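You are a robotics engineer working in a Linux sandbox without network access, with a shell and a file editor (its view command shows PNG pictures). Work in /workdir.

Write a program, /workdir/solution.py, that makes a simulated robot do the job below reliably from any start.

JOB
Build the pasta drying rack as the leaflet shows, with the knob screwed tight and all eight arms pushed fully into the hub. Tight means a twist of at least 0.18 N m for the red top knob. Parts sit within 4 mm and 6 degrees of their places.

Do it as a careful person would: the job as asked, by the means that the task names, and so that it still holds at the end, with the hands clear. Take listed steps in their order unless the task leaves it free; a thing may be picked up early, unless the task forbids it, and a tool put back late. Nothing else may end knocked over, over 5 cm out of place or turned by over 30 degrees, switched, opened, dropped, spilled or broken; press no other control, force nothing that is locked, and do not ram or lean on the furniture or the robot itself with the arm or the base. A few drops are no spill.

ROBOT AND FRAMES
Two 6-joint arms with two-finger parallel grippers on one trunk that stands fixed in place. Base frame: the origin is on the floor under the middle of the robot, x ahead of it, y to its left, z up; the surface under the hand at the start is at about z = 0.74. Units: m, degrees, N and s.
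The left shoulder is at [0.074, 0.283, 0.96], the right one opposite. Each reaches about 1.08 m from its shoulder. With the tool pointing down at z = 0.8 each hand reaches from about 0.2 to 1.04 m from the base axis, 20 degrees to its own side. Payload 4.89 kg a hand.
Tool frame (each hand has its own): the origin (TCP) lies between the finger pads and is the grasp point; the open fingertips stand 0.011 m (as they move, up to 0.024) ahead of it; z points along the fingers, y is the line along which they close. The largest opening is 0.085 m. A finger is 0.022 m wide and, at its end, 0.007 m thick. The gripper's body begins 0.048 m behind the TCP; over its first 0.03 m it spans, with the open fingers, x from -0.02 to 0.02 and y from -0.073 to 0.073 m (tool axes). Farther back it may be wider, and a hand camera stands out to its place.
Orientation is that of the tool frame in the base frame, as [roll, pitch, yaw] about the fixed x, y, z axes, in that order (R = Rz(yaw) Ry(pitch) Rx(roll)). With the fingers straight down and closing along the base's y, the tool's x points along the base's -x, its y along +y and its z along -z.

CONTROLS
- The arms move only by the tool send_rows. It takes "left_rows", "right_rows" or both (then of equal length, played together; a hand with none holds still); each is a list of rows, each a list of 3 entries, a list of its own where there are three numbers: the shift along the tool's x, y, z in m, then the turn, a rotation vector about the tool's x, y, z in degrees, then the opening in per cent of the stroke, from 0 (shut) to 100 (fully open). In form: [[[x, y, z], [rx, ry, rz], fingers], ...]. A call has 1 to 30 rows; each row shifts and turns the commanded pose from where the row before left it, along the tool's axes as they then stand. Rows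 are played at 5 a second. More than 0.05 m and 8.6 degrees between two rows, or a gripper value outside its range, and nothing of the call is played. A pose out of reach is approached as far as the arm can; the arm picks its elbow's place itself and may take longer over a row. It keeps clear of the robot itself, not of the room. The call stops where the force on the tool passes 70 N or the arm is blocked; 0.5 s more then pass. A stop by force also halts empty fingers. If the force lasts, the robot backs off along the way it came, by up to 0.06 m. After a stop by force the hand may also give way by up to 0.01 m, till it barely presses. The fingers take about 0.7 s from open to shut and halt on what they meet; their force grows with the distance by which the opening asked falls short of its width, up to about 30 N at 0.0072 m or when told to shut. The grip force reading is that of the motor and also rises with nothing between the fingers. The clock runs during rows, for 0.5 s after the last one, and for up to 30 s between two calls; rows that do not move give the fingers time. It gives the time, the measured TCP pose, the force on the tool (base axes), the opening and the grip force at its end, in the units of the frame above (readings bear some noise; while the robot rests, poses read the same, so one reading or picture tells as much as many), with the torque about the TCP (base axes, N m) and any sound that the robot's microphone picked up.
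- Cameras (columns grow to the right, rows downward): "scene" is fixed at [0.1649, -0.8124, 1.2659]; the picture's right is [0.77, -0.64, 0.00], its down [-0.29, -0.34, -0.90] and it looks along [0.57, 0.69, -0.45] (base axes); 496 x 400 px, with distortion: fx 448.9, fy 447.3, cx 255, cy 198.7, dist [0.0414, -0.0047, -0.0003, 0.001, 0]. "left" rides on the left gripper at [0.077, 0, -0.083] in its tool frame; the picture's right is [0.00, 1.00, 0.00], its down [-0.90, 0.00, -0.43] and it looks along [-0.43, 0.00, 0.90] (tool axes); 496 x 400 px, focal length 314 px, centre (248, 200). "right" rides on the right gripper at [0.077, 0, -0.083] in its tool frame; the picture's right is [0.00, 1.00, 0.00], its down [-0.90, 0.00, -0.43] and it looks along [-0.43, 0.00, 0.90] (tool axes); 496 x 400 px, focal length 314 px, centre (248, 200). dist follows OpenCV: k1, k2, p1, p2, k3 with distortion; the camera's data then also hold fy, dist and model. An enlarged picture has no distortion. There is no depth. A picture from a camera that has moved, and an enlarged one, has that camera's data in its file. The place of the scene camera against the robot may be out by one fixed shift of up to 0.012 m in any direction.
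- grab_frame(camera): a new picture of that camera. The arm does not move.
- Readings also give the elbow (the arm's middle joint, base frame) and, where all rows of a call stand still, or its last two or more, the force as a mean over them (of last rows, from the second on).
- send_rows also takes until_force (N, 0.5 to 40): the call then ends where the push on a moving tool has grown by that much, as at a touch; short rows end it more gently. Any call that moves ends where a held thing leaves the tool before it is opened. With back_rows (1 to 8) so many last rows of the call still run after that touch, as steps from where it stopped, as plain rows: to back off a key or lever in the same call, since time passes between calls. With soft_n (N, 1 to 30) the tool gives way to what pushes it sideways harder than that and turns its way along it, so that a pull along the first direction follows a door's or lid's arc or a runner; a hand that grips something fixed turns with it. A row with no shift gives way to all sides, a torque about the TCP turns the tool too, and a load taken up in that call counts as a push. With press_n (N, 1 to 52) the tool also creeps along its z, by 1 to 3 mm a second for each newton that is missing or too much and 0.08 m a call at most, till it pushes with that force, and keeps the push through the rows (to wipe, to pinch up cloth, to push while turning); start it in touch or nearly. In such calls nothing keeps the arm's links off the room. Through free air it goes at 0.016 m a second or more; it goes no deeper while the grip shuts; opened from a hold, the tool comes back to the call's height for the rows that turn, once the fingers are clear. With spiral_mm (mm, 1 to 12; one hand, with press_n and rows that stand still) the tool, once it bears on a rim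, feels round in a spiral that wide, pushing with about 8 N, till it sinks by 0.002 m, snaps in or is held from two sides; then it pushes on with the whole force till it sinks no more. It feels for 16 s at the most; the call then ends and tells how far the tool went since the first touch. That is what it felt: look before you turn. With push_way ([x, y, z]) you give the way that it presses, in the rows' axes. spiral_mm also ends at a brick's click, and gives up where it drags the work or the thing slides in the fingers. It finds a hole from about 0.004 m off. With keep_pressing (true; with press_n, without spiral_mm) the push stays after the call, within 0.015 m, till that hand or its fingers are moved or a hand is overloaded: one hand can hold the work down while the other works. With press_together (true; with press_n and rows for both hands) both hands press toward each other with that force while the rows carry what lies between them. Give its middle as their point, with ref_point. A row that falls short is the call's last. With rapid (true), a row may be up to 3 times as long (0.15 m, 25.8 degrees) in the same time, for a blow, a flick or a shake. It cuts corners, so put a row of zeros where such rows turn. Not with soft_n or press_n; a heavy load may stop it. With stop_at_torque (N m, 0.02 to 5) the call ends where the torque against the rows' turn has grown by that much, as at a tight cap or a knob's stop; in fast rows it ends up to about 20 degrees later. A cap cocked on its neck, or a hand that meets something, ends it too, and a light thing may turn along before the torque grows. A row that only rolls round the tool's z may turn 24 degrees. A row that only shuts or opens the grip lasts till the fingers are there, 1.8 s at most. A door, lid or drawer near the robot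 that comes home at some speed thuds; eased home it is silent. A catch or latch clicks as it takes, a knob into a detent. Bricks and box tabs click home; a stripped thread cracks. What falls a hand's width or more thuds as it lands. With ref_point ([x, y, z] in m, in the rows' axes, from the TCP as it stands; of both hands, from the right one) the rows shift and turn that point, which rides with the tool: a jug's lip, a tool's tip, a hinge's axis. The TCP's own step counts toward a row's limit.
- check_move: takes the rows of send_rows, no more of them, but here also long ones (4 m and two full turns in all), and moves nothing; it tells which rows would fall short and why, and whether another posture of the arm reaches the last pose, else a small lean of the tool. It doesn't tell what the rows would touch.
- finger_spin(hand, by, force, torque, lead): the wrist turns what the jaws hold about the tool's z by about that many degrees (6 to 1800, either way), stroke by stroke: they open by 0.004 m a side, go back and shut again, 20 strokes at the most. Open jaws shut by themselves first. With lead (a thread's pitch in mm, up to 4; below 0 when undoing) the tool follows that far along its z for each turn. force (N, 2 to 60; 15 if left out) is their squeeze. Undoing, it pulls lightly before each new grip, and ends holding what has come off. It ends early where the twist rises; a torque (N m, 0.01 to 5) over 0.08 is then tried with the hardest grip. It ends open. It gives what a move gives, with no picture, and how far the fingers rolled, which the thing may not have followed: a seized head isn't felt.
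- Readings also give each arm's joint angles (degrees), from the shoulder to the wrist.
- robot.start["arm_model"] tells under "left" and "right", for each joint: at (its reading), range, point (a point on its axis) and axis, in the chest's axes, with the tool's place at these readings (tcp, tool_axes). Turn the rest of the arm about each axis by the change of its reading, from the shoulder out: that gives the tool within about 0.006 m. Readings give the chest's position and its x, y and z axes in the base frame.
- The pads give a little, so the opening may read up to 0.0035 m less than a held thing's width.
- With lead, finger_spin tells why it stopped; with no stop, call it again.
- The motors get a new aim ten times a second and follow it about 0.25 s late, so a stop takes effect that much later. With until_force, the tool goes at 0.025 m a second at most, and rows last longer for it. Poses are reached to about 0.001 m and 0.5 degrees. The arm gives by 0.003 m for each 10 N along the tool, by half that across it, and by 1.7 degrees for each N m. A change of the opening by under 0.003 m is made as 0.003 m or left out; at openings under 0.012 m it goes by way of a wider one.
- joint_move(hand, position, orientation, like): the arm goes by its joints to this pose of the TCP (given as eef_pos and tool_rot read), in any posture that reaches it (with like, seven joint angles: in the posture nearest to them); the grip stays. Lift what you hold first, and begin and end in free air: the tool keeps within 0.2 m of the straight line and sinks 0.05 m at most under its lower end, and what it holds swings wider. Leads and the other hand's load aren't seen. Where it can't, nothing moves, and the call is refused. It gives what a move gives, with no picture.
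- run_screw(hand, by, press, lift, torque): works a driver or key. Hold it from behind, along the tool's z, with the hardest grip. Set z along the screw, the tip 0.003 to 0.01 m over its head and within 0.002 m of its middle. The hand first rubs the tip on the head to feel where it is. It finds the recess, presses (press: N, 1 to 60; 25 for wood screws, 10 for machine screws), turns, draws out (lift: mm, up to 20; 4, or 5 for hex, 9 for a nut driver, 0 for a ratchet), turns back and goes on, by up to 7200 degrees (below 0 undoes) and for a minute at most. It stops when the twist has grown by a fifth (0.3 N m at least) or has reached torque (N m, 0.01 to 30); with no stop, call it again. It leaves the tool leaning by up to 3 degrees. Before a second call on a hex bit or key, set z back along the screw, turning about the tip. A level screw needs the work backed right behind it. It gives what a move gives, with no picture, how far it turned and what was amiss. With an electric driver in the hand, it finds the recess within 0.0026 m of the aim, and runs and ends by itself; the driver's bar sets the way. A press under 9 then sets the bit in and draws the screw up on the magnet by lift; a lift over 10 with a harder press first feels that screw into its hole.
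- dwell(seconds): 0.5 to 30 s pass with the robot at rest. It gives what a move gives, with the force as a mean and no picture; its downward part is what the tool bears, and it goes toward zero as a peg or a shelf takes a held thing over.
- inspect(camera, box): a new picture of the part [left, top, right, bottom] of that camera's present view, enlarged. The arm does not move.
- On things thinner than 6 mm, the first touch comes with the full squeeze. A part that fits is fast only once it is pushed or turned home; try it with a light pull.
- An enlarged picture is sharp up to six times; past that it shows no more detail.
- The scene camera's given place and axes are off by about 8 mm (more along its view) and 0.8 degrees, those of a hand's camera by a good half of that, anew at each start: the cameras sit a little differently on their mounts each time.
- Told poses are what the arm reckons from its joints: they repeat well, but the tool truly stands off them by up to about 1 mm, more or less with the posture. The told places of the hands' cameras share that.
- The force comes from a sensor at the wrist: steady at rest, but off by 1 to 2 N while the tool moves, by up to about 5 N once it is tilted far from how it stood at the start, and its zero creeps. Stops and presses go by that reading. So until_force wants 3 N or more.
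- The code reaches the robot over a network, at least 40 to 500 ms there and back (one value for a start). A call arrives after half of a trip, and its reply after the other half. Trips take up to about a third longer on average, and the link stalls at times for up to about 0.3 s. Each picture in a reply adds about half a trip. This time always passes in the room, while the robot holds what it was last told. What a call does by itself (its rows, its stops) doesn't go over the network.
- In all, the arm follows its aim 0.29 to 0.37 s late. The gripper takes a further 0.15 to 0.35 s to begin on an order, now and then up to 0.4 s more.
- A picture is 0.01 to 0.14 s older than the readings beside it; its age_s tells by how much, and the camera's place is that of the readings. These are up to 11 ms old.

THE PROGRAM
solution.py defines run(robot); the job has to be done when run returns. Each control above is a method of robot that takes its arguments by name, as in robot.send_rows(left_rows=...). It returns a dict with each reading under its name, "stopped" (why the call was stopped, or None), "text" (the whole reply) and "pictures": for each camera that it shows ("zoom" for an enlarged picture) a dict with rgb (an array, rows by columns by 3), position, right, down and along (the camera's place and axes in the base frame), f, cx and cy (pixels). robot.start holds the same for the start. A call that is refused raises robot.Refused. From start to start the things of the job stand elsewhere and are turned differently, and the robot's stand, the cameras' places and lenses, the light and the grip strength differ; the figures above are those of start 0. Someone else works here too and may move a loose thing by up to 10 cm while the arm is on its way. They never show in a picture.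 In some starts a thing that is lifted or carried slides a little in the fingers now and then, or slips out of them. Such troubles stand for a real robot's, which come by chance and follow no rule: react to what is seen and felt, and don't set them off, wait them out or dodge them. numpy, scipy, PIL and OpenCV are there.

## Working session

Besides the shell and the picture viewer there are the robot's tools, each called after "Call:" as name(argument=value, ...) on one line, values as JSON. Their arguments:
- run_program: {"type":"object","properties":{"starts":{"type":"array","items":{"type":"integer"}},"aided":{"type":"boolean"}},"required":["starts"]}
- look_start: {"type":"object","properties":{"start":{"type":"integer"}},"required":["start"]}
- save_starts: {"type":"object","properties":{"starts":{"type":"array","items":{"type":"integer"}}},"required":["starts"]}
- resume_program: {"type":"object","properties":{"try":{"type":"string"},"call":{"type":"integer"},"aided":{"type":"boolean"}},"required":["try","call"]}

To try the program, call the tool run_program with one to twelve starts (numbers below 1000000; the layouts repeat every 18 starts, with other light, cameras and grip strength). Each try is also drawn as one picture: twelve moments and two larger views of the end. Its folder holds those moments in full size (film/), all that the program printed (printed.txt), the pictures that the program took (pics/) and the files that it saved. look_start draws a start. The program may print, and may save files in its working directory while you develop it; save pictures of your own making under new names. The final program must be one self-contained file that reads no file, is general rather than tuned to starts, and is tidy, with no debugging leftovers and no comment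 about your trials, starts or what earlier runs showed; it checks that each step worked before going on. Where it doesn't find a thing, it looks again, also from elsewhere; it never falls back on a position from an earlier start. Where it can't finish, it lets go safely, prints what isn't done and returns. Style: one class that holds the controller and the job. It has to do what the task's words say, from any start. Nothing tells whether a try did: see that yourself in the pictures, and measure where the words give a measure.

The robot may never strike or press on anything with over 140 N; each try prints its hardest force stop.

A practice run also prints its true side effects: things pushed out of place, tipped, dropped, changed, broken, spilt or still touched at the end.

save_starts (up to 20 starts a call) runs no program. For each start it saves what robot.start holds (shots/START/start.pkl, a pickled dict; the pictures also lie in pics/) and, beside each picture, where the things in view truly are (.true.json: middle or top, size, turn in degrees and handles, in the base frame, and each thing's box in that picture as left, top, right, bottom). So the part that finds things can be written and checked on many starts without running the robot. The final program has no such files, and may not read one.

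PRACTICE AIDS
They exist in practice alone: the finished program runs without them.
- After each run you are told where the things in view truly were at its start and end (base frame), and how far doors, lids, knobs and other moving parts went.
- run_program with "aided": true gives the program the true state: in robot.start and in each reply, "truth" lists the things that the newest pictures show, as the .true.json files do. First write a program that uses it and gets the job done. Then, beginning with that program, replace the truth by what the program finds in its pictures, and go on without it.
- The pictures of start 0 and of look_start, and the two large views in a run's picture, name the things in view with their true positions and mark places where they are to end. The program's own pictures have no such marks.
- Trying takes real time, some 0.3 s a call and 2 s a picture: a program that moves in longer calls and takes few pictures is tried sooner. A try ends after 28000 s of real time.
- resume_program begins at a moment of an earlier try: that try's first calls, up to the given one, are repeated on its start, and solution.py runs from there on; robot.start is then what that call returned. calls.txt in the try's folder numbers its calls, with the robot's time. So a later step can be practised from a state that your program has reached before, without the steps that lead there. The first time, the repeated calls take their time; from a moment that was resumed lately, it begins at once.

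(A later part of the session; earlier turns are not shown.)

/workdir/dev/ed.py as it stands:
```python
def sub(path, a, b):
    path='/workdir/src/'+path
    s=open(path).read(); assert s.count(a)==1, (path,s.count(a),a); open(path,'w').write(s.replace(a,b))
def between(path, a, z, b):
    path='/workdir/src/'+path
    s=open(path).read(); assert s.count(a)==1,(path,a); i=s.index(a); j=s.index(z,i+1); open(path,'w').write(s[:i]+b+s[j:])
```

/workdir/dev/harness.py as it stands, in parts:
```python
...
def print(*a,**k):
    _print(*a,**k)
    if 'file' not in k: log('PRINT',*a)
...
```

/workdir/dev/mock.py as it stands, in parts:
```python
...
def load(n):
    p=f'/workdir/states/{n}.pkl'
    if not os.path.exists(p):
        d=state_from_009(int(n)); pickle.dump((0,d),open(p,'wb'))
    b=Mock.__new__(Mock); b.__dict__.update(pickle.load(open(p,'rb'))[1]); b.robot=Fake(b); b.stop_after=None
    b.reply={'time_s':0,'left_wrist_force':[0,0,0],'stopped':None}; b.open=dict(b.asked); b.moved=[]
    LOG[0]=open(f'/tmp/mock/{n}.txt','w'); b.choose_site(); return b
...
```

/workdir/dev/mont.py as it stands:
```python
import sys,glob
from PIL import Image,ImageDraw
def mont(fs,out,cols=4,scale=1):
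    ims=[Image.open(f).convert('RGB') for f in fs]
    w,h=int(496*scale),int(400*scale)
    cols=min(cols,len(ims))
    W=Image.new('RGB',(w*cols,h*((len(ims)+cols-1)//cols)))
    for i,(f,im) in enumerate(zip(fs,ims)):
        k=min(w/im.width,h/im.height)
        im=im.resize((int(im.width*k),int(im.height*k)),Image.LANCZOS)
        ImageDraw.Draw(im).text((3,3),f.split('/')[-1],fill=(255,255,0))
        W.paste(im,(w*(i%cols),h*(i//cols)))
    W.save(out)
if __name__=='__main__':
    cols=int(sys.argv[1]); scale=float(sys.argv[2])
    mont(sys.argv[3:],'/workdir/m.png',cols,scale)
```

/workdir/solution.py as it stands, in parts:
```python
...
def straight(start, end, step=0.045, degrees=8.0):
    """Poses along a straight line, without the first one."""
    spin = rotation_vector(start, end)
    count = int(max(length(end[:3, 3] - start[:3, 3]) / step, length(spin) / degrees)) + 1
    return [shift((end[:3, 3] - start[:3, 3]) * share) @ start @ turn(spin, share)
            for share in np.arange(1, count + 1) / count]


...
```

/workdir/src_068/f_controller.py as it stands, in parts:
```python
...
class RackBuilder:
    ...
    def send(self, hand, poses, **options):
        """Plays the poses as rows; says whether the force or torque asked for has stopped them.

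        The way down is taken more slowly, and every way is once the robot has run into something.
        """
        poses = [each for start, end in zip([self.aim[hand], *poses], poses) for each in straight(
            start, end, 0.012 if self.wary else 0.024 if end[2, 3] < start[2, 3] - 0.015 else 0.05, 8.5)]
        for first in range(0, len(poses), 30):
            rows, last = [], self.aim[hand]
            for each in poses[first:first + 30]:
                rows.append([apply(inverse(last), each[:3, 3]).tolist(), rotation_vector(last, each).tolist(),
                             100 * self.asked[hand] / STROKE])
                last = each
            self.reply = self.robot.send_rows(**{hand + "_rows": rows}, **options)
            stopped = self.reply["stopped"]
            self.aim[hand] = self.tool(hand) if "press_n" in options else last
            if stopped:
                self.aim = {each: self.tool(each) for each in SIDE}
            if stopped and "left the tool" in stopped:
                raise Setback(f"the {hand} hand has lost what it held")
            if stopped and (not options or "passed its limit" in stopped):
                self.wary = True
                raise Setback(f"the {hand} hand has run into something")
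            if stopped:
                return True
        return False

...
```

```bash
cd /workdir && python3 - <<'E'
exec(open('dev/ed.py').read())
sub('f_controller.py','''        The way down is taken more slowly, and every way is once the robot has run into something.
        """
        poses = [each for start, end in zip([self.aim[hand], *poses], poses) for each in straight(
            start, end, 0.012 if self.wary else 0.024 if end[2, 3] < start[2, 3] - 0.015 else 0.05, 8.5)]
''','''        A part is carried slowly, so that it won't roll far if it falls. The way down is taken slowly too, and every
        way is once the robot has run into something.
        """
        step = 0.012 if self.wary else 0.016 if self.held[hand] else 0.05
        degrees = 2.9 if self.held[hand] else 8.5
        poses = [each for start, end in zip([self.aim[hand], *poses], poses) for each in straight(
            start, end, min(step, 0.024) if end[2, 3] < start[2, 3] - 0.015 else step, degrees)]
''')
E
python3 dev/final.py; grep -n "A part is carried" -A8 solution.py; cp solution.py final_c.py
```

```text
2030 lines; long: []
unused: ['__init__']
attrs: []
classes ['RackBuilder'] False False
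1029:        A part is carried slowly, so that it won't roll far if it falls. The way down is taken slowly too, and every
1030-        way is once the robot has run into something.
1031-        """
1032-        step = 0.012 if self.wary else 0.016 if self.held[hand] else 0.05
1033-        degrees = 2.9 if self.held[hand] else 8.5
1034-        poses = [each for start, end in zip([self.aim[hand], *poses], poses) for each in straight(
1035-            start, end, min(step, 0.024) if end[2, 3] < start[2, 3] - 0.015 else step, degrees)]
1036-        for first in range(0, len(poses), 30):
1037-            rows, last = [], self.aim[hand]
```

Call:
run_program(starts=[104])

```text
start 104: the program ran to its end; ended at 1501 s after 614 calls; force stops 0; side effects: none; picture: runs/071_start104/film.png
truly, at the start (base frame, m): lower rack foot middle [0.748, -0.009, 0.754], turned -93.0 degrees; upper rack foot middle [0.676, -0.256, 0.754], turned 82.0 degrees; turned rack post middle [0.653, -0.523, 0.757], turned -93.0 degrees; red rack hub middle [0.842, -0.232, 0.754], turned -90.0 degrees; wooden collar middle [0.597, -0.179, 0.746], turned -143.0 degrees; drying arm middle [0.614, 0.289, 0.746], turned -104.0 degrees; drying arm middle [0.749, 0.446, 0.746], turned 56.0 degrees; drying arm middle [0.725, 0.298, 0.761], turned 180.0 degrees; drying arm middle [0.725, 0.266, 0.761], turned 180.0 degrees; drying arm middle [0.864, 0.062, 0.746], turned 57.0 degrees; drying arm middle [0.626, 0.076, 0.746], turned 113.0 degrees; drying arm middle [0.725, 0.17, 0.761], turned 180.0 degrees; drying arm middle [0.629, -0.111, 0.746], turned 88.0 degrees; red top knob middle [0.916, -0.374, 0.755], turned 79.0 degrees
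truly, at the end (base frame, m): lower rack foot middle [0.735, -0.111, 0.754], turned -43.0 degrees; upper rack foot middle [0.735, -0.111, 0.754], turned 137.0 degrees; turned rack post middle [0.734, -0.111, 0.881], turned -133.0 degrees; red rack hub middle [0.734, -0.111, 0.982], turned 45.0 degrees; wooden collar middle [0.735, -0.111, 1.002], turned -23.0 degrees; drying arm middle [0.818, -0.111, 0.981], turned 0.0 degrees; drying arm middle [0.793, -0.052, 0.981], turned 45.0 degrees; drying arm middle [0.793, -0.17, 0.981], turned -45.0 degrees; drying arm middle [0.734, -0.194, 0.982], turned -90.0 degrees; drying arm middle [0.734, -0.027, 0.981], turned 90.0 degrees; drying arm middle [0.675, -0.052, 0.981], turned 135.0 degrees; drying arm middle [0.651, -0.111, 0.981], turned -180.0 degrees; drying arm middle [0.675, -0.17, 0.981], turned -135.0 degrees; red top knob middle [0.734, -0.111, 1.023], turned -175.0 degrees
Setback: the hub is not between the fingers.
Setback: the collar does not go home.
The rack is built.
```

```bash
cd /workdir && grep -n finger_spin runs/071_start104/calls.txt; awk '{printf "%s:%s%s ", $1, int($2), substr($4,1,1)}' runs/071_start104/calls.txt | cut -c 700-2900; echo; ls runs/071_start104/pics | grep png | sed -n 36,110p | tr '\n' ' '; grep -l "does not go home" runs/*/printed.txt | tr '\n' ' '
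```

```text
322:322 840.6 s finger_spin
323:323 906.2 s finger_spin
324:324 942.6 s finger_spin
 95:229s 96:232s 97:232i 98:235s 99:237s 100:244s 101:251s 102:258s 103:261s 104:266s 105:266i 106:268s 107:269i 108:273s 109:273i 110:274i 111:276s 112:277s 113:279s 114:283s 115:285s 116:286s 117:286i 118:287i 119:291s 120:295s 121:296i 122:297s 123:300s 124:302s 125:306s 126:307s 127:310s 128:310g 129:313s 130:313g 131:317s 132:319s 133:319g 134:322s 135:323g 136:325s 137:325g 138:329s 139:330g 140:343s 141:349s 142:349i 143:351s 144:354s 145:354i 146:356s 147:358s 148:365s 149:372s 150:379s 151:380s 152:381s 153:384s 154:386s 155:387s 156:392s 157:393s 158:399s 159:399i 160:401s 161:404s 162:404i 163:407s 164:409s 165:416s 166:423s 167:424s 168:428s 169:429i 170:432s 171:432i 172:436s 173:438s 174:438i 175:438i 176:440s 177:441s 178:442s 179:449s 180:451s 181:452s 182:453i 183:453i 184:458s 185:463s 186:463i 187:465s 188:467s 189:468i 190:470s 191:473s 192:480s 193:484s 194:488s 195:488i 196:493s 197:493i 198:495s 199:495i 200:495i 201:497s 202:503s 203:503i 204:506s 205:506i 206:510s 207:510i 208:510i 209:512s 210:513s 211:514s 212:518s 213:523s 214:528s 215:530s 216:535s 217:536i 218:540s 219:541i 220:542s 221:543i 222:543i 223:545s 224:546s 225:547s 226:551s 227:556s 228:561s 229:562s 230:567s 231:567i 232:572s 233:573i 234:574s 235:574i 236:575i 237:576s 238:578s 239:579s 240:582s 241:587s 242:592s 243:594s 244:595s 245:602s 246:607s 247:608s 248:609s 249:612s 250:613s 251:615s 252:618s 253:622s 254:623g 255:625s 256:626g 257:629s 258:632s 259:632g 260:635s 261:635g 262:638s 263:638g 264:642s 265:642g 266:655s 267:655i 268:657s 269:660s 270:660i 271:663s 272:665s 273:672s 274:675s 275:679s 276:680i 277:685s 278:685i 279:687s 280:687i 281:687i 282:689s 283:690s 284:691s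 285:696s 286:697s 287:698s 288:699i 289:699i 290:704s 291:708s 292:709i 293:712s 294:714s 295:715i 296:716s 297:719s 298:726s 299:730s 300:734s 301:734i 302:739s 303:739i 304:742s 305:742i 306:742i 307:744s 308:745s 309:746s 310:748s 311:750s 312:751s 313:752i 314:752i 315:754s 316:754i 317:762s 318:764s 319:766s 320:768s 321:771s 322:840f 323:906f 324:942f 325:945s 326:947s 327:948s 328:950s 329:952s 330:953s 331:958s 332:958i 333:963s 334:966s 335:966i 336:968s 337:970s 338:972s 339:975s 

138_zoom.png 145_zoom.png 146_zoom.png 150_zoom.png 158_left.png 160_left.png 163_right.png 165_right.png 168_right.png 170_right.png 174_zoom.png 177_zoom.png 193_zoom.png 196_zoom.png 204_zoom.png 207_zoom.png 210_zoom.png 211_zoom.png 219_zoom.png 220_zoom.png 223_zoom.png 226_zoom.png 233_zoom.png 235_zoom.png 237_zoom.png 238_zoom.png 241_zoom.png 244_zoom.png 246_zoom.png 247_zoom.png 257_zoom.png 259_zoom.png 261_zoom.png 262_zoom.png 272_zoom.png 274_zoom.png 276_zoom.png 277_zoom.png 296_left.png 298_left.png 301_right.png 304_right.png 306_right.png 308_right.png 310_zoom.png 313_zoom.png 320_zoom.png 322_zoom.png 324_zoom.png 325_zoom.png 332_zoom.png 333_zoom.png 337_zoom.png 340_zoom.png 346_zoom.png 348_zoom.png 350_zoom.png 351_zoom.png 359_zoom.png 360_zoom.png 362_zoom.png 381_zoom.png 384_zoom.png 390_zoom.png 392_zoom.png 395_zoom.png 399_left.png 402_zoom.png 410_left.png 414_zoom.png 421_zoom.png 423_zoom.png 426_zoom.png 431_left.png 434_zoom.png runs/047_start70/printed.txt runs/066_start75/printed.txt runs/071_start104/printed.txt 
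```

```bash
cd /workdir && P=runs/071_start104/pics; python3 dev/mont.py 4 0.7 $P/226_zoom.png $P/233_zoom.png $P/235_zoom.png $P/238_zoom.png $P/241_zoom.png $P/244_zoom.png $P/246_zoom.png $P/247_zoom.png $P/272_zoom.png $P/274_zoom.png $P/276_zoom.png $P/277_zoom.png
```

```text
(no output)
```

View /workdir/m.png

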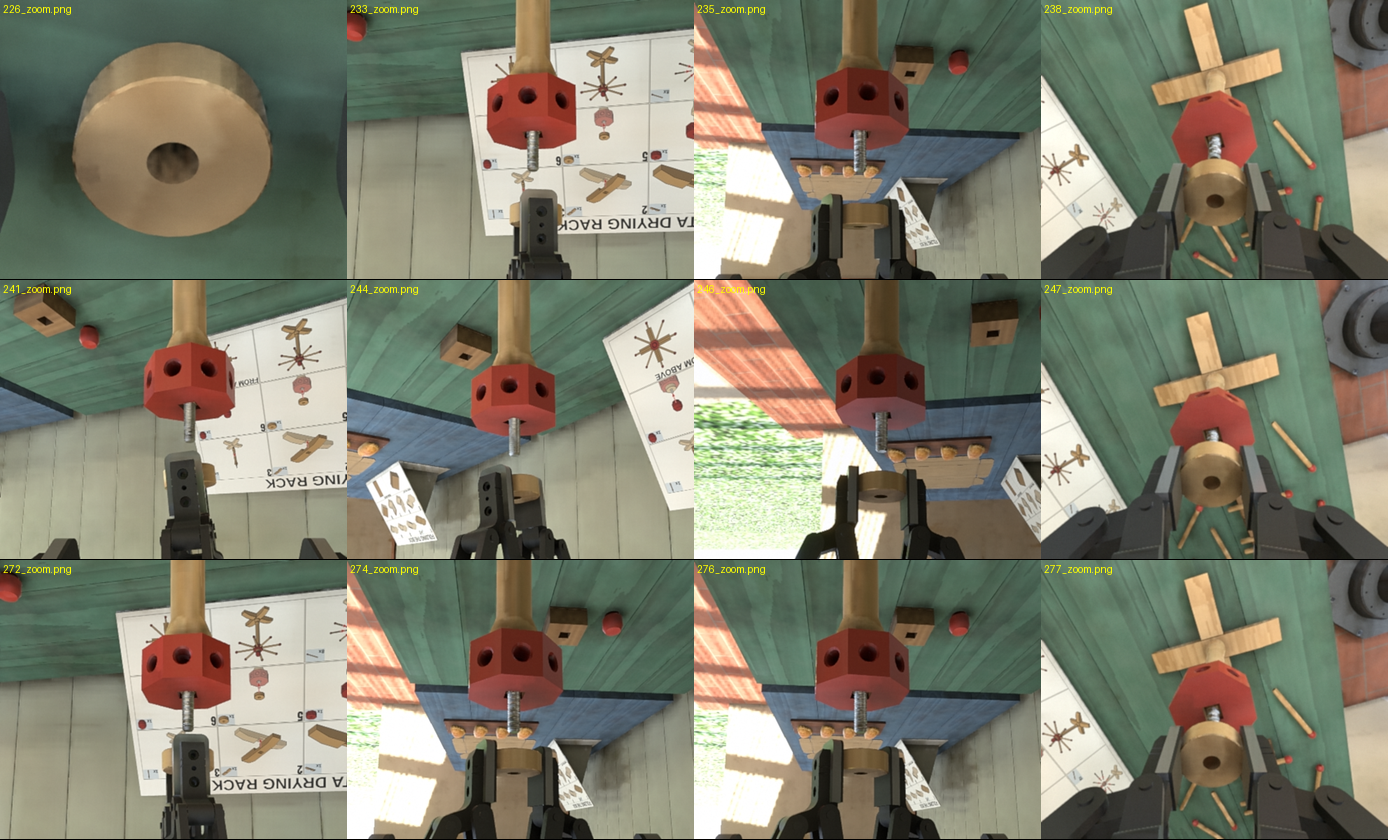

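Call:
run_program(starts=[110,111,112,114,115,116,117,118,119,122])

```text
start 110: the program ran to its end; ended at 1290 s after 521 calls; force stops 0; side effects: none; picture: runs/072_start110/film.png
truly, at the start (base frame, m): lower rack foot middle [0.735, -0.087, 0.754], turned -164.0 degrees; upper rack foot middle [0.534, -0.504, 0.754], turned 20.0 degrees; turned rack post middle [0.641, -0.343, 0.757], turned -1.0 degrees; red rack hub middle [0.747, -0.219, 0.754], turned 103.0 degrees; wooden collar middle [0.578, -0.216, 0.746], turned -41.0 degrees; drying arm middle [0.607, 0.455, 0.746], turned -61.0 degrees; drying arm middle [0.625, 0.33, 0.761], turned 180.0 degrees; drying arm middle [0.541, 0.042, 0.746], turned -112.0 degrees; drying arm middle [0.625, 0.266, 0.761], turned 180.0 degrees; drying arm middle [0.753, 0.067, 0.746], turned 68.0 degrees; drying arm middle [0.627, 0.137, 0.761], turned -180.0 degrees; drying arm middle [0.521, 0.357, 0.746], turned 93.0 degrees; drying arm middle [0.481, -0.168, 0.746], turned 67.0 degrees; red top knob middle [0.73, -0.316, 0.755], turned -170.0 degrees
truly, at the end (base frame, m): lower rack foot middle [0.679, -0.071, 0.754], turned -132.0 degrees; upper rack foot middle [0.679, -0.071, 0.754], turned -131.0 degrees; turned rack post middle [0.679, -0.071, 0.881], turned -132.0 degrees; red rack hub middle [0.679, -0.071, 0.982], turned -135.0 degrees; wooden collar middle [0.679, -0.07, 1.002], turned 63.0 degrees; drying arm middle [0.678, 0.013, 0.98], turned 91.0 degrees; drying arm middle [0.737, -0.011, 0.981], turned 45.0 degrees; drying arm middle [0.68, -0.154, 0.981], turned -89.0 degrees; drying arm middle [0.62, -0.131, 0.981], turned -134.0 degrees; drying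 arm middle [0.619, -0.012, 0.981], turned 135.0 degrees; drying arm middle [0.762, -0.07, 0.982], turned 0.0 degrees; drying arm middle [0.738, -0.129, 0.981], turned -44.0 degrees; drying arm middle [0.595, -0.071, 0.981], turned 180.0 degrees; red top knob middle [0.679, -0.071, 1.023], turned -9.0 degrees
The rack is built.

start 111: the program ran to its end; ended at 1375 s after 549 calls; force stops 0; side effects: none; picture: runs/072_start111/film.png
truly, at the start (base frame, m): lower rack foot middle [0.619, 0.044, 0.754], turned 70.0 degrees; upper rack foot middle [0.722, -0.158, 0.754], turned 78.0 degrees; turned rack post middle [0.881, -0.138, 0.757], turned 55.0 degrees; red rack hub middle [0.823, -0.378, 0.754], turned -12.0 degrees; wooden collar middle [0.855, -0.049, 0.746], turned -28.0 degrees; drying arm middle [0.725, 0.462, 0.761], turned 180.0 degrees; drying arm middle [0.781, 0.101, 0.746], turned -149.0 degrees; drying arm middle [0.835, 0.345, 0.746], turned 97.0 degrees; drying arm middle [0.784, 0.2, 0.746], turned 170.0 degrees; drying arm middle [0.725, 0.334, 0.761], turned 180.0 degrees; drying arm middle [0.673, 0.53, 0.746], turned -8.0 degrees; drying arm middle [0.725, 0.27, 0.761], turned 180.0 degrees; drying arm middle [0.627, 0.388, 0.746], turned -89.0 degrees; red top knob middle [0.586, -0.406, 0.755], turned 170.0 degrees
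truly, at the end (base frame, m): lower rack foot middle [0.658, -0.158, 0.754], turned 94.0 degrees; upper rack foot middle [0.658, -0.158, 0.754], turned -86.0 degrees; turned rack post middle [0.658, -0.158, 0.881], turned -88.0 degrees; red rack hub middle [0.658, -0.158, 0.982], turned -180.0 degrees; wooden collar middle [0.658, -0.158, 1.002], turned 49.0 degrees; drying arm middle [0.717, -0.099, 0.981], turned 45.0 degrees; drying arm middle [0.598, -0.099, 0.981], turned 135.0 degrees; drying arm middle [0.717, -0.217, 0.981], turned -45.0 degrees; drying arm middle [0.574, -0.158, 0.981], turned 180.0 degrees; drying arm middle [0.658, -0.242, 0.981], turned -90.0 degrees; drying arm middle [0.657, -0.075, 0.98], turned 90.0 degrees; drying arm middle [0.599, -0.217, 0.982], turned -135.0 degrees; drying arm middle [0.741, -0.158, 0.981], turned 0.0 degrees; red top knob middle [0.658, -0.158, 1.023], turned -92.0 degrees
Setback: the post is not between the fingers.
Setback: the post is not where it was.
The rack is built.

start 112: the program ran to its end; ended at 1555 s after 681 calls; force stops 0; side effects: none; picture: runs/072_start112/film.png
truly, at the start (base frame, m): lower rack foot middle [0.804, -0.04, 0.754], turned -156.0 degrees; upper rack foot middle [0.716, -0.256, 0.754], turned 98.0 degrees; turned rack post middle [0.932, -0.026, 0.757], turned 2.0 degrees; red rack hub middle [0.68, -0.42, 0.754], turned -122.0 degrees; wooden collar middle [0.97, -0.365, 0.746], turned -86.0 degrees; drying arm middle [0.716, 0.403, 0.746], turned 138.0 degrees; drying arm middle [0.57, 0.115, 0.746], turned 80.0 degrees; drying arm middle [0.828, 0.1, 0.746], turned -179.0 degrees; drying arm middle [0.78, 0.216, 0.746], turned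 -80.0 degrees; drying arm middle [0.574, 0.024, 0.746], turned -178.0 degrees; drying arm middle [0.692, 0.119, 0.751], turned -98.0 degrees; drying arm middle [0.559, -0.148, 0.746], turned 47.0 degrees; drying arm middle [0.608, -0.052, 0.746], turned 4.0 degrees; red top knob middle [0.659, -0.558, 0.755], turned -21.0 degrees
truly, at the end (base frame, m): lower rack foot middle [0.729, -0.179, 0.754], turned -131.0 degrees; upper rack foot middle [0.729, -0.179, 0.754], turned -130.0 degrees; turned rack post middle [0.729, -0.178, 0.881], turned 48.0 degrees; red rack hub middle [0.73, -0.178, 0.982], turned 45.0 degrees; wooden collar middle [0.729, -0.179, 1.002], turned 25.0 degrees; drying arm middle [0.788, -0.119, 0.981], turned 45.0 degrees; drying arm middle [0.789, -0.237, 0.981], turned -44.0 degrees; drying arm middle [0.73, -0.262, 0.981], turned -89.0 degrees; drying arm middle [0.813, -0.178, 0.981], turned 1.0 degrees; drying arm middle [0.646, -0.179, 0.981], turned -179.0 degrees; drying arm middle [0.671, -0.238, 0.981], turned -135.0 degrees; drying arm middle [0.729, -0.095, 0.982], turned 91.0 degrees; drying arm middle [0.67, -0.12, 0.981], turned 135.0 degrees; red top knob middle [0.73, -0.178, 1.023], turned 90.0 degrees
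Setback: the left hand has lost what it held.
Setback: the left hand has lost what it held.
Setback: the left hand has lost what it held.
The rack is built.

start 114: the program ran to its end; ended at 1521 s after 593 calls; force stops 0; side effects: none; picture: runs/072_start114/film.png
truly, at the start (base frame, m): lower rack foot middle [0.658, -0.057, 0.754], turned -81.0 degrees; upper rack foot middle [0.698, -0.219, 0.754], turned 86.0 degrees; turned rack post middle [0.761, -0.335, 0.757], turned -89.0 degrees; red rack hub middle [0.494, -0.322, 0.754], turned 146.0 degrees; wooden collar middle [0.639, -0.423, 0.746], turned 118.0 degrees; drying arm middle [0.518, 0.34, 0.746], turned -101.0 degrees; drying arm middle [0.674, 0.415, 0.746], turned -171.0 degrees; drying arm middle [0.565, 0.202, 0.746], turned -94.0 degrees; drying arm middle [0.612, 0.096, 0.746], turned 9.0 degrees; drying arm middle [0.747, 0.018, 0.746], turned -93.0 degrees; drying arm middle [0.555, -0.082, 0.746], turned 126.0 degrees; drying arm middle [0.49, 0.164, 0.746], turned 108.0 degrees; drying arm middle [0.505, 0.033, 0.746], turned 180.0 degrees; red top knob middle [0.531, -0.401, 0.755], turned 138.0 degrees; leaflet middle [0.992, 0.078, 0.873], turned -94.0 degrees
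truly, at the end (base frame, m): lower rack foot middle [0.675, -0.182, 0.754], turned -42.0 degrees; upper rack foot middle [0.675, -0.182, 0.754], turned 138.0 degrees; turned rack post middle [0.675, -0.181, 0.881], turned -132.0 degrees; red rack hub middle [0.675, -0.181, 0.982], turned -135.0 degrees; wooden collar middle [0.675, -0.182, 1.002], turned -125.0 degrees; drying arm middle [0.733, -0.122, 0.982], turned 46.0 degrees; drying arm middle [0.674, -0.097, 0.98], turned 91.0 degrees; drying arm middle [0.758, -0.182, 0.982], turned 0.0 degrees; drying arm middle [0.616, -0.241, 0.981], turned -135.0 degrees; drying arm middle [0.675, -0.265, 0.981], turned -90.0 degrees; drying arm middle [0.616, -0.122, 0.981], turned 135.0 degrees; drying arm middle [0.734, -0.24, 0.982], turned -45.0 degrees; drying arm middle [0.591, -0.182, 0.981], turned -179.0 degrees; red top knob middle [0.675, -0.181, 1.023], turned -89.0 degrees
Setback: the arm is not between the fingers.
Setback: the right hand has lost what it held.
Setback: the hub is not where it should be.
The rack is built.

start 115: the program ran to its end; ended at 1182 s after 518 calls; force stops 0; side effects: none; picture: runs/072_start115/film.png
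truly, at the start (base frame, m): lower rack foot middle [0.872, 0.036, 0.754], turned -74.0 degrees; upper rack foot middle [0.82, -0.163, 0.754], turned -34.0 degrees; turned rack post middle [0.777, -0.051, 0.766], turned -164.0 degrees; red rack hub middle [0.678, -0.473, 0.754], turned 87.0 degrees; wooden collar middle [0.658, -0.04, 0.746], turned 82.0 degrees; drying arm middle [0.678, 0.453, 0.746], turned -167.0 degrees; drying arm middle [0.599, 0.344, 0.746], turned -35.0 degrees; drying arm middle [0.725, 0.298, 0.761], turned 180.0 degrees; drying arm middle [0.725, 0.266, 0.761], turned 180.0 degrees; drying arm middle [0.604, 0.098, 0.746], turned -113.0 degrees; drying arm middle [0.774, -0.016, 0.746], turned 87.0 degrees; drying arm middle [0.725, 0.17, 0.761], turned 180.0 degrees; drying arm middle [0.867, 0.171, 0.746], turned 134.0 degrees; red top knob middle [0.704, -0.399, 0.755], turned 20.0 degrees
truly, at the end (base frame, m): lower rack foot middle [0.709, -0.233, 0.754], turned -41.0 degrees; upper rack foot middle [0.709, -0.233, 0.754], turned -41.0 degrees; turned rack post middle [0.709, -0.233, 0.881], turned -43.0 degrees; red rack hub middle [0.709, -0.233, 0.982], turned -135.0 degrees; wooden collar middle [0.709, -0.233, 1.002], turned -172.0 degrees; drying arm middle [0.626, -0.234, 0.982], turned -179.0 degrees; drying arm middle [0.708, -0.15, 0.982], turned 91.0 degrees; drying arm middle [0.768, -0.173, 0.982], turned 46.0 degrees; drying arm middle [0.793, -0.232, 0.981], turned 1.0 degrees; drying arm middle [0.651, -0.293, 0.982], turned -134.0 degrees; drying arm middle [0.649, -0.175, 0.981], turned 136.0 degrees; drying arm middle [0.71, -0.317, 0.982], turned -90.0 degrees; drying arm middle [0.769, -0.291, 0.981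], turned -44.0 degrees; red top knob middle [0.709, -0.233, 1.023], turned 149.0 degrees
The rack is built.

start 116: the program ran to its end; ended at 2899 s after 1099 calls; force stops 0; side effects: none; picture: runs/072_start116/film.png
truly, at the start (base frame, m): lower rack foot middle [0.709, -0.014, 0.754], turned -86.0 degrees; upper rack foot middle [0.97, -0.434, 0.754], turned 102.0 degrees; turned rack post middle [0.844, -0.17, 0.757], turned -150.0 degrees; red rack hub middle [0.567, -0.22, 0.754], turned 133.0 degrees; wooden collar middle [0.774, -0.166, 0.746], turned -26.0 degrees; drying arm middle [0.675, 0.362, 0.761], turned -180.0 degrees; drying arm middle [0.574, 0.268, 0.746], turned -84.0 degrees; drying arm middle [0.675, 0.298, 0.761], turned -180.0 degrees; drying arm middle [0.675, 0.266, 0.761], turned -180.0 degrees; drying arm middle [0.791, -0.005, 0.746], turned 106.0 degrees; drying arm middle [0.588, 0.12, 0.746], turned 55.0 degrees; drying arm middle [0.702, 0.448, 0.746], turned -162.0 degrees; drying arm middle [0.533, -0.009, 0.746], turned -137.0 degrees; red top knob middle [0.68, -0.352, 0.755], turned 25.0 degrees
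truly, at the end (base frame, m): lower rack foot middle [0.63, -0.14, 0.754], turned 5.0 degrees; upper rack foot middle [0.63, -0.14, 0.754], turned -175.0 degrees; turned rack post middle [0.63, -0.14, 0.881], turned -87.0 degrees; red rack hub middle [0.63, -0.14, 0.982], turned 0.0 degrees; wooden collar middle [0.63, -0.14, 1.002], turned 144.0 degrees; drying arm middle [0.687, -0.079, 0.982], turned 48.0 degrees; drying arm middle [0.201, 0.116, 0.051], turned -136.0 degrees; drying arm middle [0.713, -0.138, 0.981], turned 1.0 degrees; drying arm middle [0.63, -0.223, 0.981], turned -90.0 degrees; drying arm middle [0.69, -0.199, 0.981], turned -45.0 degrees; drying arm middle [0.546, -0.14, 0.981], turned 180.0 degrees; drying arm middle [0.629, -0.056, 0.981], turned 90.0 degrees; drying arm middle [0.572, -0.2, 0.981], turned -134.0 degrees; red top knob middle [0.63, -0.14, 1.023], turned 176.0 degrees
Setback: the hub is not between the fingers.
Setback: the arm does not lie well in the fingers.
Setback: the left hand has lost what it held.
Setback: the hub is not where it should be.
Setback: the left hand has lost what it held.
Setback: the arm is not where it was.
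Setback: no arm is to be seen.
Setback: no arm is to be seen.
Setback: no arm is to be seen.
Setback: no arm is to be seen.
Setback: no arm is to be seen.
Setback: no arm is to be seen.
Setback: no arm is to be seen.
Setback: no arm is to be seen.
Setback: no arm is to be seen.
Not done: push in arm 8, look the rack over.

start 117: the program ran to its end; ended at 1144 s after 525 calls; force stops 0; side effects: none; picture: runs/072_start117/film.png
truly, at the start (base frame, m): lower rack foot middle [0.897, -0.186, 0.754], turned -104.0 degrees; upper rack foot middle [0.645, -0.172, 0.754], turned 30.0 degrees; turned rack post middle [0.573, -0.504, 0.756], turned 23.0 degrees; red rack hub middle [0.773, -0.316, 0.754], turned -174.0 degrees; wooden collar middle [0.584, -0.435, 0.746], turned -14.0 degrees; drying arm middle [0.646, 0.425, 0.746], turned -64.0 degrees; drying arm middle [0.773, 0.397, 0.75], turned 35.0 degrees; drying arm middle [0.725, 0.298, 0.761], turned 180.0 degrees; drying arm middle [0.725, 0.266, 0.761], turned 180.0 degrees; drying arm middle [0.808, 0.019, 0.746], turned -117.0 degrees; drying arm middle [0.854, 0.149, 0.746], turned -9.0 degrees; drying arm middle [0.729, 0.086, 0.75], turned -104.0 degrees; drying arm middle [0.596, 0.145, 0.746], turned -71.0 degrees; red top knob middle [0.687, -0.472, 0.755], turned -22.0 degrees
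truly, at the end (base frame, m): lower rack foot middle [0.682, -0.14, 0.754], turned -86.0 degrees; upper rack foot middle [0.682, -0.14, 0.754], turned -86.0 degrees; turned rack post middle [0.682, -0.14, 0.881], turned -177.0 degrees; red rack hub middle [0.682, -0.14, 0.982], turned -89.0 degrees; wooden collar middle [0.682, -0.14, 1.002], turned 89.0 degrees; drying arm middle [0.681, -0.056, 0.981], turned 91.0 degrees; drying arm middle [0.74, -0.08, 0.982], turned 46.0 degrees; drying arm middle [0.742, -0.198, 0.982], turned -44.0 degrees; drying arm middle [0.684, -0.223, 0.981], turned -89.0 degrees; drying arm middle [0.598, -0.141, 0.981], turned -179.0 degrees; drying arm middle [0.623, -0.2, 0.981], turned -134.0 degrees; drying arm middle [0.621, -0.081, 0.981], turned 136.0 degrees; drying arm middle [0.765, -0.139, 0.981], turned 1.0 degrees; red top knob middle [0.682, -0.14, 1.023], turned 78.0 degrees
The rack is built.

start 118: the program ran to its end; ended at 1329 s after 569 calls; force stops 0; side effects: none; picture: runs/072_start118/film.png
truly, at the start (base frame, m): lower rack foot middle [0.77, 0.05, 0.754], turned -90.0 degrees; upper rack foot middle [0.645, -0.095, 0.754], turned -143.0 degrees; turned rack post middle [0.832, -0.371, 0.757], turned 97.0 degrees; red rack hub middle [0.854, -0.198, 0.754], turned -10.0 degrees; wooden collar middle [0.769, -0.126, 0.746], turned 100.0 degrees; drying arm middle [0.785, 0.511, 0.746], turned 152.0 degrees; drying arm middle [0.725, 0.43, 0.761], turned 180.0 degrees; drying arm middle [0.665, 0.147, 0.746], turned -79.0 degrees; drying arm middle [0.844, 0.103, 0.746], turned -107.0 degrees; drying arm middle [0.592, 0.225, 0.746], turned -113.0 degrees; drying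 arm middle [0.66, 0.368, 0.757], turned 176.0 degrees; drying arm middle [0.725, 0.27, 0.761], turned 180.0 degrees; drying arm middle [0.725, 0.238, 0.761], turned 180.0 degrees; red top knob middle [0.637, -0.42, 0.755], turned 143.0 degrees
truly, at the end (base frame, m): lower rack foot middle [0.667, -0.236, 0.754], turned -40.0 degrees; upper rack foot middle [0.667, -0.236, 0.754], turned -40.0 degrees; turned rack post middle [0.667, -0.236, 0.881], turned -132.0 degrees; red rack hub middle [0.667, -0.236, 0.982], turned 45.0 degrees; wooden collar middle [0.667, -0.236, 1.002], turned -143.0 degrees; drying arm middle [0.608, -0.177, 0.981], turned 135.0 degrees; drying arm middle [0.667, -0.152, 0.983], turned 91.0 degrees; drying arm middle [0.584, -0.237, 0.982], turned -179.0 degrees; drying arm middle [0.61, -0.296, 0.981], turned -133.0 degrees; drying arm middle [0.668, -0.319, 0.981], turned -89.0 degrees; drying arm middle [0.725, -0.176, 0.983], turned 46.0 degrees; drying arm middle [0.751, -0.235, 0.982], turned 0.0 degrees; drying arm middle [0.727, -0.294, 0.981], turned -44.0 degrees; red top knob middle [0.667, -0.236, 1.023], turned -89.0 degrees
Setback: the upper foot is not between the fingers.
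The rack is built.

start 119: the program ran to its end; ended at 1164 s after 506 calls; force stops 0; side effects: none; picture: runs/072_start119/film.png
truly, at the start (base frame, m): lower rack foot middle [0.688, -0.081, 0.754], turned 81.0 degrees; upper rack foot middle [0.819, -0.311, 0.754], turned -93.0 degrees; turned rack post middle [0.735, -0.447, 0.757], turned -165.0 degrees; red rack hub middle [0.62, -0.325, 0.754], turned 135.0 degrees; wooden collar middle [0.817, -0.135, 0.746], turned 160.0 degrees; drying arm middle [0.695, 0.404, 0.746], turned 54.0 degrees; drying arm middle [0.62, 0.295, 0.746], turned 88.0 degrees; drying arm middle [0.725, 0.298, 0.761], turned 180.0 degrees; drying arm middle [0.826, -0.008, 0.746], turned 65.0 degrees; drying arm middle [0.725, 0.234, 0.761], turned 180.0 degrees; drying arm middle [0.725, 0.202, 0.761], turned 180.0 degrees; drying arm middle [0.814, -0.136, 0.757], turned 147.0 degrees; drying arm middle [0.854, 0.183, 0.746], turned -116.0 degrees; red top knob middle [0.795, -0.217, 0.755], turned -114.0 degrees
truly, at the end (base frame, m): lower rack foot middle [0.666, -0.137, 0.754], turned 95.0 degrees; upper rack foot middle [0.666, -0.137, 0.754], turned -85.0 degrees; turned rack post middle [0.666, -0.137, 0.881], turned -177.0 degrees; red rack hub middle [0.666, -0.137, 0.982], turned -180.0 degrees; wooden collar middle [0.666, -0.137, 1.002], turned -96.0 degrees; drying arm middle [0.607, -0.197, 0.981], turned -134.0 degrees; drying arm middle [0.725, -0.078, 0.981], turned 45.0 degrees; drying arm middle [0.665, -0.053, 0.982], turned 91.0 degrees; drying arm middle [0.606, -0.079, 0.981], turned 136.0 degrees; drying arm middle [0.749, -0.137, 0.981], turned 0.0 degrees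; drying arm middle [0.666, -0.22, 0.981], turned -90.0 degrees; drying arm middle [0.582, -0.137, 0.981], turned -180.0 degrees; drying arm middle [0.725, -0.196, 0.981], turned -44.0 degrees; red top knob middle [0.666, -0.137, 1.023], turned -40.0 degrees
The rack is built.

start 122: the program ran to its end; ended at 1234 s after 563 calls; force stops 0; side effects: none; picture: runs/072_start122/film.png
truly, at the start (base frame, m): lower rack foot middle [0.748, -0.009, 0.754], turned -93.0 degrees; upper rack foot middle [0.676, -0.256, 0.754], turned 82.0 degrees; turned rack post middle [0.653, -0.523, 0.757], turned -93.0 degrees; red rack hub middle [0.842, -0.232, 0.754], turned -90.0 degrees; wooden collar middle [0.597, -0.179, 0.746], turned -143.0 degrees; drying arm middle [0.614, 0.289, 0.746], turned -104.0 degrees; drying arm middle [0.749, 0.446, 0.746], turned 56.0 degrees; drying arm middle [0.725, 0.298, 0.761], turned 180.0 degrees; drying arm middle [0.725, 0.266, 0.761], turned 180.0 degrees; drying arm middle [0.864, 0.062, 0.746], turned 57.0 degrees; drying arm middle [0.626, 0.076, 0.746], turned 113.0 degrees; drying arm middle [0.725, 0.17, 0.761], turned 180.0 degrees; drying arm middle [0.629, -0.111, 0.746], turned 88.0 degrees; red top knob middle [0.916, -0.374, 0.755], turned 79.0 degrees
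truly, at the end (base frame, m): lower rack foot middle [0.74, -0.124, 0.754], turned -41.0 degrees; upper rack foot middle [0.74, -0.124, 0.754], turned 139.0 degrees; turned rack post middle [0.74, -0.124, 0.881], turned -133.0 degrees; red rack hub middle [0.74, -0.124, 0.982], turned 45.0 degrees; wooden collar middle [0.74, -0.124, 1.002], turned -38.0 degrees; drying arm middle [0.798, -0.065, 0.982], turned 45.0 degrees; drying arm middle [0.739, -0.04, 0.981], turned 90.0 degrees; drying arm middle [0.799, -0.183, 0.982], turned -45.0 degrees; drying arm middle [0.74, -0.207, 0.982], turned -90.0 degrees; drying arm middle [0.823, -0.123, 0.982], turned 1.0 degrees; drying arm middle [0.68, -0.065, 0.981], turned 135.0 degrees; drying arm middle [0.656, -0.124, 0.981], turned -180.0 degrees; drying arm middle [0.681, -0.183, 0.981], turned -135.0 degrees; red top knob middle [0.74, -0.124, 1.023], turned -175.0 degrees
The rack is built.
```

View /workdir/runs/072_start116/film.png

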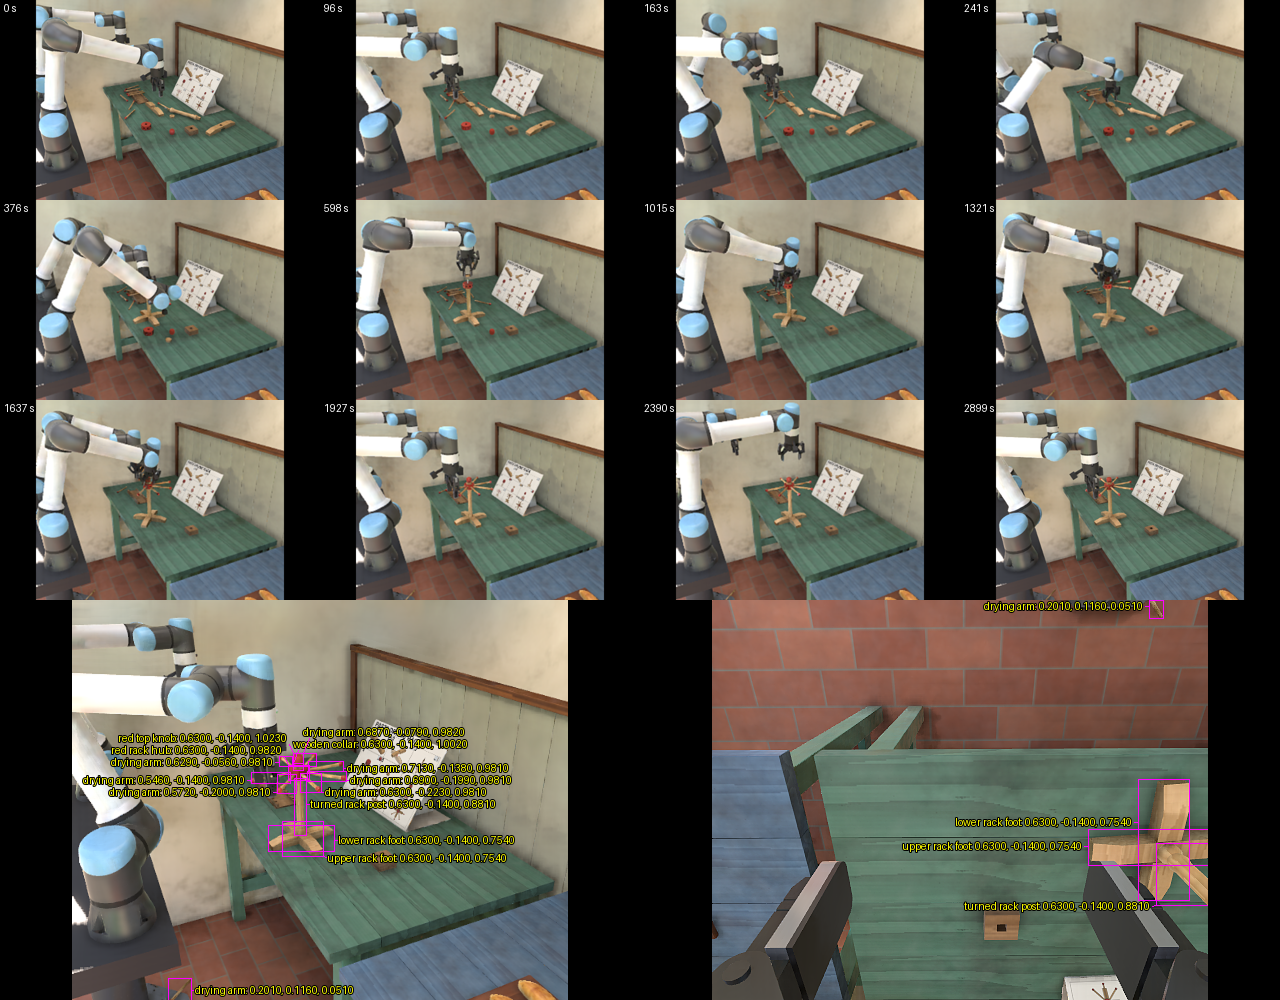

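```bash
cd /workdir && n=$(grep -n finger_spin runs/072_start116/calls.txt | tail -1 | cut -d: -f1); awk -v n=$n 'NR>n && NR<720 {c=substr($4,1,1); if (NR%10==0) printf " [%d:%d]", $1, $2; printf "%s", c}' runs/072_start116/calls.txt
```

```text
sssssssis [330:928]sisssssisi [340:946]ssisssgsss [350:962]issssssgss [360:977]sissssssis [370:999]sississsss [380:1033]sgssisssss [390:1047]sgsssissss [400:1064]ssssssssss [410:1086]isssssisss [420:1105]sssisissis [430:1122]sssgssssss [440:1148]ssssssgsgs [450:1168]sgsgsgsgss [460:1192]gsgssgsgss [470:1210]gsgsgsgsis [480:1238]ssssisissi [490:1258]ssssgssiss [500:1276]ssssgsssis [510:1292]sssssisiss [520:1309]isssgssiss [530:1327]ssssgsssis [540:1342]sssssisiss [550:1359]issssgssis [560:1379]sssssgsssi [570:1393]ssssssisis [580:1413]sissssssss [590:1433]sgsgssgsgs [600:1448]gsgssgsgsg [610:1485]sgssgsgsgs [620:1503]gsisssssis [630:1553]ississssgs [640:1573]sissssssgs [650:1587]ssisssssss [660:1609]sssssssiss [670:1628]sssissssss [680:1653]ssssssssis [690:1674]sgsgssgsgs [700:1689]gsgssgsgsg [710:1727]sgssgsgsgs
```

```bash
cd /workdir && sed -n '428,448p;580,592p' runs/072_start116/calls.txt | awk '{printf "%s:%s%s ", $1, $2, substr($4,1,1)}'; echo; python3 - <<'E'
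import json,glob
fs=sorted(glob.glob('/workdir/runs/072_start116/pics/*.json'),key=lambda f:int(f.split('/')[-1].split('_')[0]))[3:]
calls=[l.split() for l in open('/workdir/runs/072_start116/calls.txt')]
pc=[c for c in calls if c[3] in('grab_frame','inspect')]
print(len(fs),len(pc))
for f,c in zip(fs,pc):
    if 420<int(c[0])<452 or 575<int(c[0])<596 or 685<int(c[0])<695: print(c[0],f.split('/')[-1],json.load(open(f))['position'])
E
```

```text
428:1119.2i 429:1120.8s 430:1122.9s 431:1129.8s 432:1131.5s 433:1131.7g 434:1133.1s 435:1134.2s 436:1141.1s 437:1142.8s 438:1144.1s 439:1146.8s 440:1148.2s 441:1149.6s 442:1151.1s 443:1152.3s 444:1155.9s 445:1159.2s 446:1159.4g 447:1162.0s 448:1162.4g 580:1413.0s 581:1413.2i 582:1415.0s 583:1417.1s 584:1422.1s 585:1423.1s 586:1424.2s 587:1425.9s 588:1427.2s 589:1430.7s 590:1433.4s 591:1433.6g 592:1436.2s 
332 332
423 470_zoom.json [0.628, 0.0748, 1.1437]
425 472_zoom.json [0.551, 0.2674, 0.9538]
428 475_zoom.json [0.5744, 0.2663, 0.8411]
433 481_left.json [0.6238, 0.1106, 1.0651]
446 494_left.json [0.5967, 0.3806, 1.2384]
448 496_left.json [0.5959, 0.0909, 1.2388]
451 499_right.json [0.5976, -0.4793, 1.2376]
576 628_zoom.json [0.6268, 0.075, 1.142]
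578 630_zoom.json [0.5519, 0.3625, 0.9549]
581 633_zoom.json [0.5744, 0.3626, 0.8414]
591 643_left.json [0.5964, 0.3804, 1.2382]
593 645_left.json [0.5961, 0.0901, 1.2378]
688 743_zoom.json [0.6276, -0.2368, 1.124]
691 746_left.json [0.5768, 0.3806, 1.2377]
693 748_left.json [0.5766, 0.091, 1.2379]
```

```bash
cd /workdir && P=runs/072_start116/pics; python3 dev/mont.py 4 0.7 $P/472_zoom.png $P/475_zoom.png $P/481_left.png $P/494_left.png; cat > solution.py <<'E'
def run(robot):
    s = robot.start
    print([l for l in s["text"].split("\n") if not l.startswith(("right", "chest", "left_j", "left_el", "left j"))])
    robot.grab_frame(camera="left")
E
```

```text
(no output)
```

View /workdir/m.png

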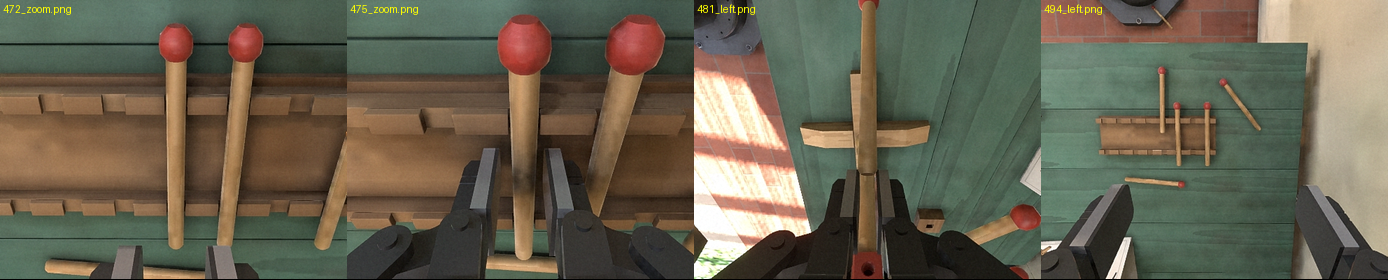

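```bash
cd /workdir && cat > solution.py <<'E'
import numpy as np
from scipy.spatial.transform import Rotation
def run(robot):
    s = robot.start
    def show():
        r = robot.grab_frame(camera="left")
        print([(q["centre"], q.get("size")) for q in r["truth"] if "arm" in q["name"] and abs(q["centre"][1] - 0.26) < 0.025 and q["centre"][0] < 0.72])
    print(s["left_eef_pos"], s["left_opening"]); show()
    R = Rotation.from_euler("xyz", s["left_tool_rot"], degrees=True).as_matrix()
    r = robot.send_rows(left_rows=[[(R.T @ [0, 0, -0.0255 / 9]).tolist(), [0, 0, 0], 0]] * 9, until_force=4)
    print(r["left_eef_pos"], r["left_opening"], r["left_wrist_force"], r["stopped"]); show()
E
```

```text
(no output)
```

Call:
resume_program(try="072_start116", call=438, aided=true)

```text
start 116: the program ran to its end; ended at 1147 s after 3 calls; force stops 0; side effects: pr hub is still touched; pr arm is still touched; picture: runs/073_start116/film.png
truly, at the start (base frame, m): lower rack foot middle [0.709, -0.014, 0.754], turned -86.0 degrees; upper rack foot middle [0.97, -0.434, 0.754], turned 102.0 degrees; turned rack post middle [0.844, -0.17, 0.757], turned -150.0 degrees; red rack hub middle [0.567, -0.22, 0.754], turned 133.0 degrees; wooden collar middle [0.774, -0.166, 0.746], turned -26.0 degrees; drying arm middle [0.675, 0.362, 0.761], turned -180.0 degrees; drying arm middle [0.574, 0.268, 0.746], turned -84.0 degrees; drying arm middle [0.675, 0.298, 0.761], turned -180.0 degrees; drying arm middle [0.675, 0.266, 0.761], turned -180.0 degrees; drying arm middle [0.791, -0.005, 0.746], turned 106.0 degrees; drying arm middle [0.588, 0.12, 0.746], turned 55.0 degrees; drying arm middle [0.702, 0.448, 0.746], turned -162.0 degrees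; drying arm middle [0.533, -0.009, 0.746], turned -137.0 degrees; red top knob middle [0.68, -0.352, 0.755], turned 25.0 degrees
truly, at the end (base frame, m): lower rack foot middle [0.625, -0.123, 0.754], turned -177.0 degrees; upper rack foot middle [0.625, -0.123, 0.754], turned 3.0 degrees; turned rack post middle [0.628, -0.124, 0.882], turned 92.0 degrees; red rack hub middle [0.631, -0.124, 0.982], turned -180.0 degrees; wooden collar middle [0.631, -0.124, 1.002], turned -35.0 degrees; drying arm middle [0.675, 0.362, 0.761], turned -180.0 degrees; drying arm middle [0.522, 0.27, 0.747], turned -97.0 degrees; drying arm middle [0.675, 0.298, 0.761], turned -180.0 degrees; drying arm middle [0.597, 0.266, 0.773], turned 179.0 degrees; drying arm middle [0.79, 0.238, 0.746], turned 85.0 degrees; drying arm middle [0.714, -0.124, 0.979], turned 0.0 degrees; drying arm middle [0.611, 0.436, 0.746], turned -141.0 degrees; drying arm middle [0.689, -0.064, 0.98], turned 46.0 degrees; red top knob middle [0.631, -0.124, 1.024], turned -6.0 degrees
[0.6684, 0.2654, 0.8026] 0.0095
[([0.523, 0.27, 0.747], [0.14, 0.016, 0.016]), ([0.597, 0.265, 0.764], [0.14, 0.016, 0.016])]
[0.6695, 0.2652, 0.7788] 0.0095 [2.2, 1.4, 4.6] None
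[([0.522, 0.27, 0.747], [0.14, 0.016, 0.016]), ([0.597, 0.266, 0.773], [0.14, 0.016, 0.016])]
```

```bash
cd /workdir && python3 dev/mont.py 3 0.9 $(ls runs/073_start116/pics/*left.png | tail -2)
```

```text
(no output)
```

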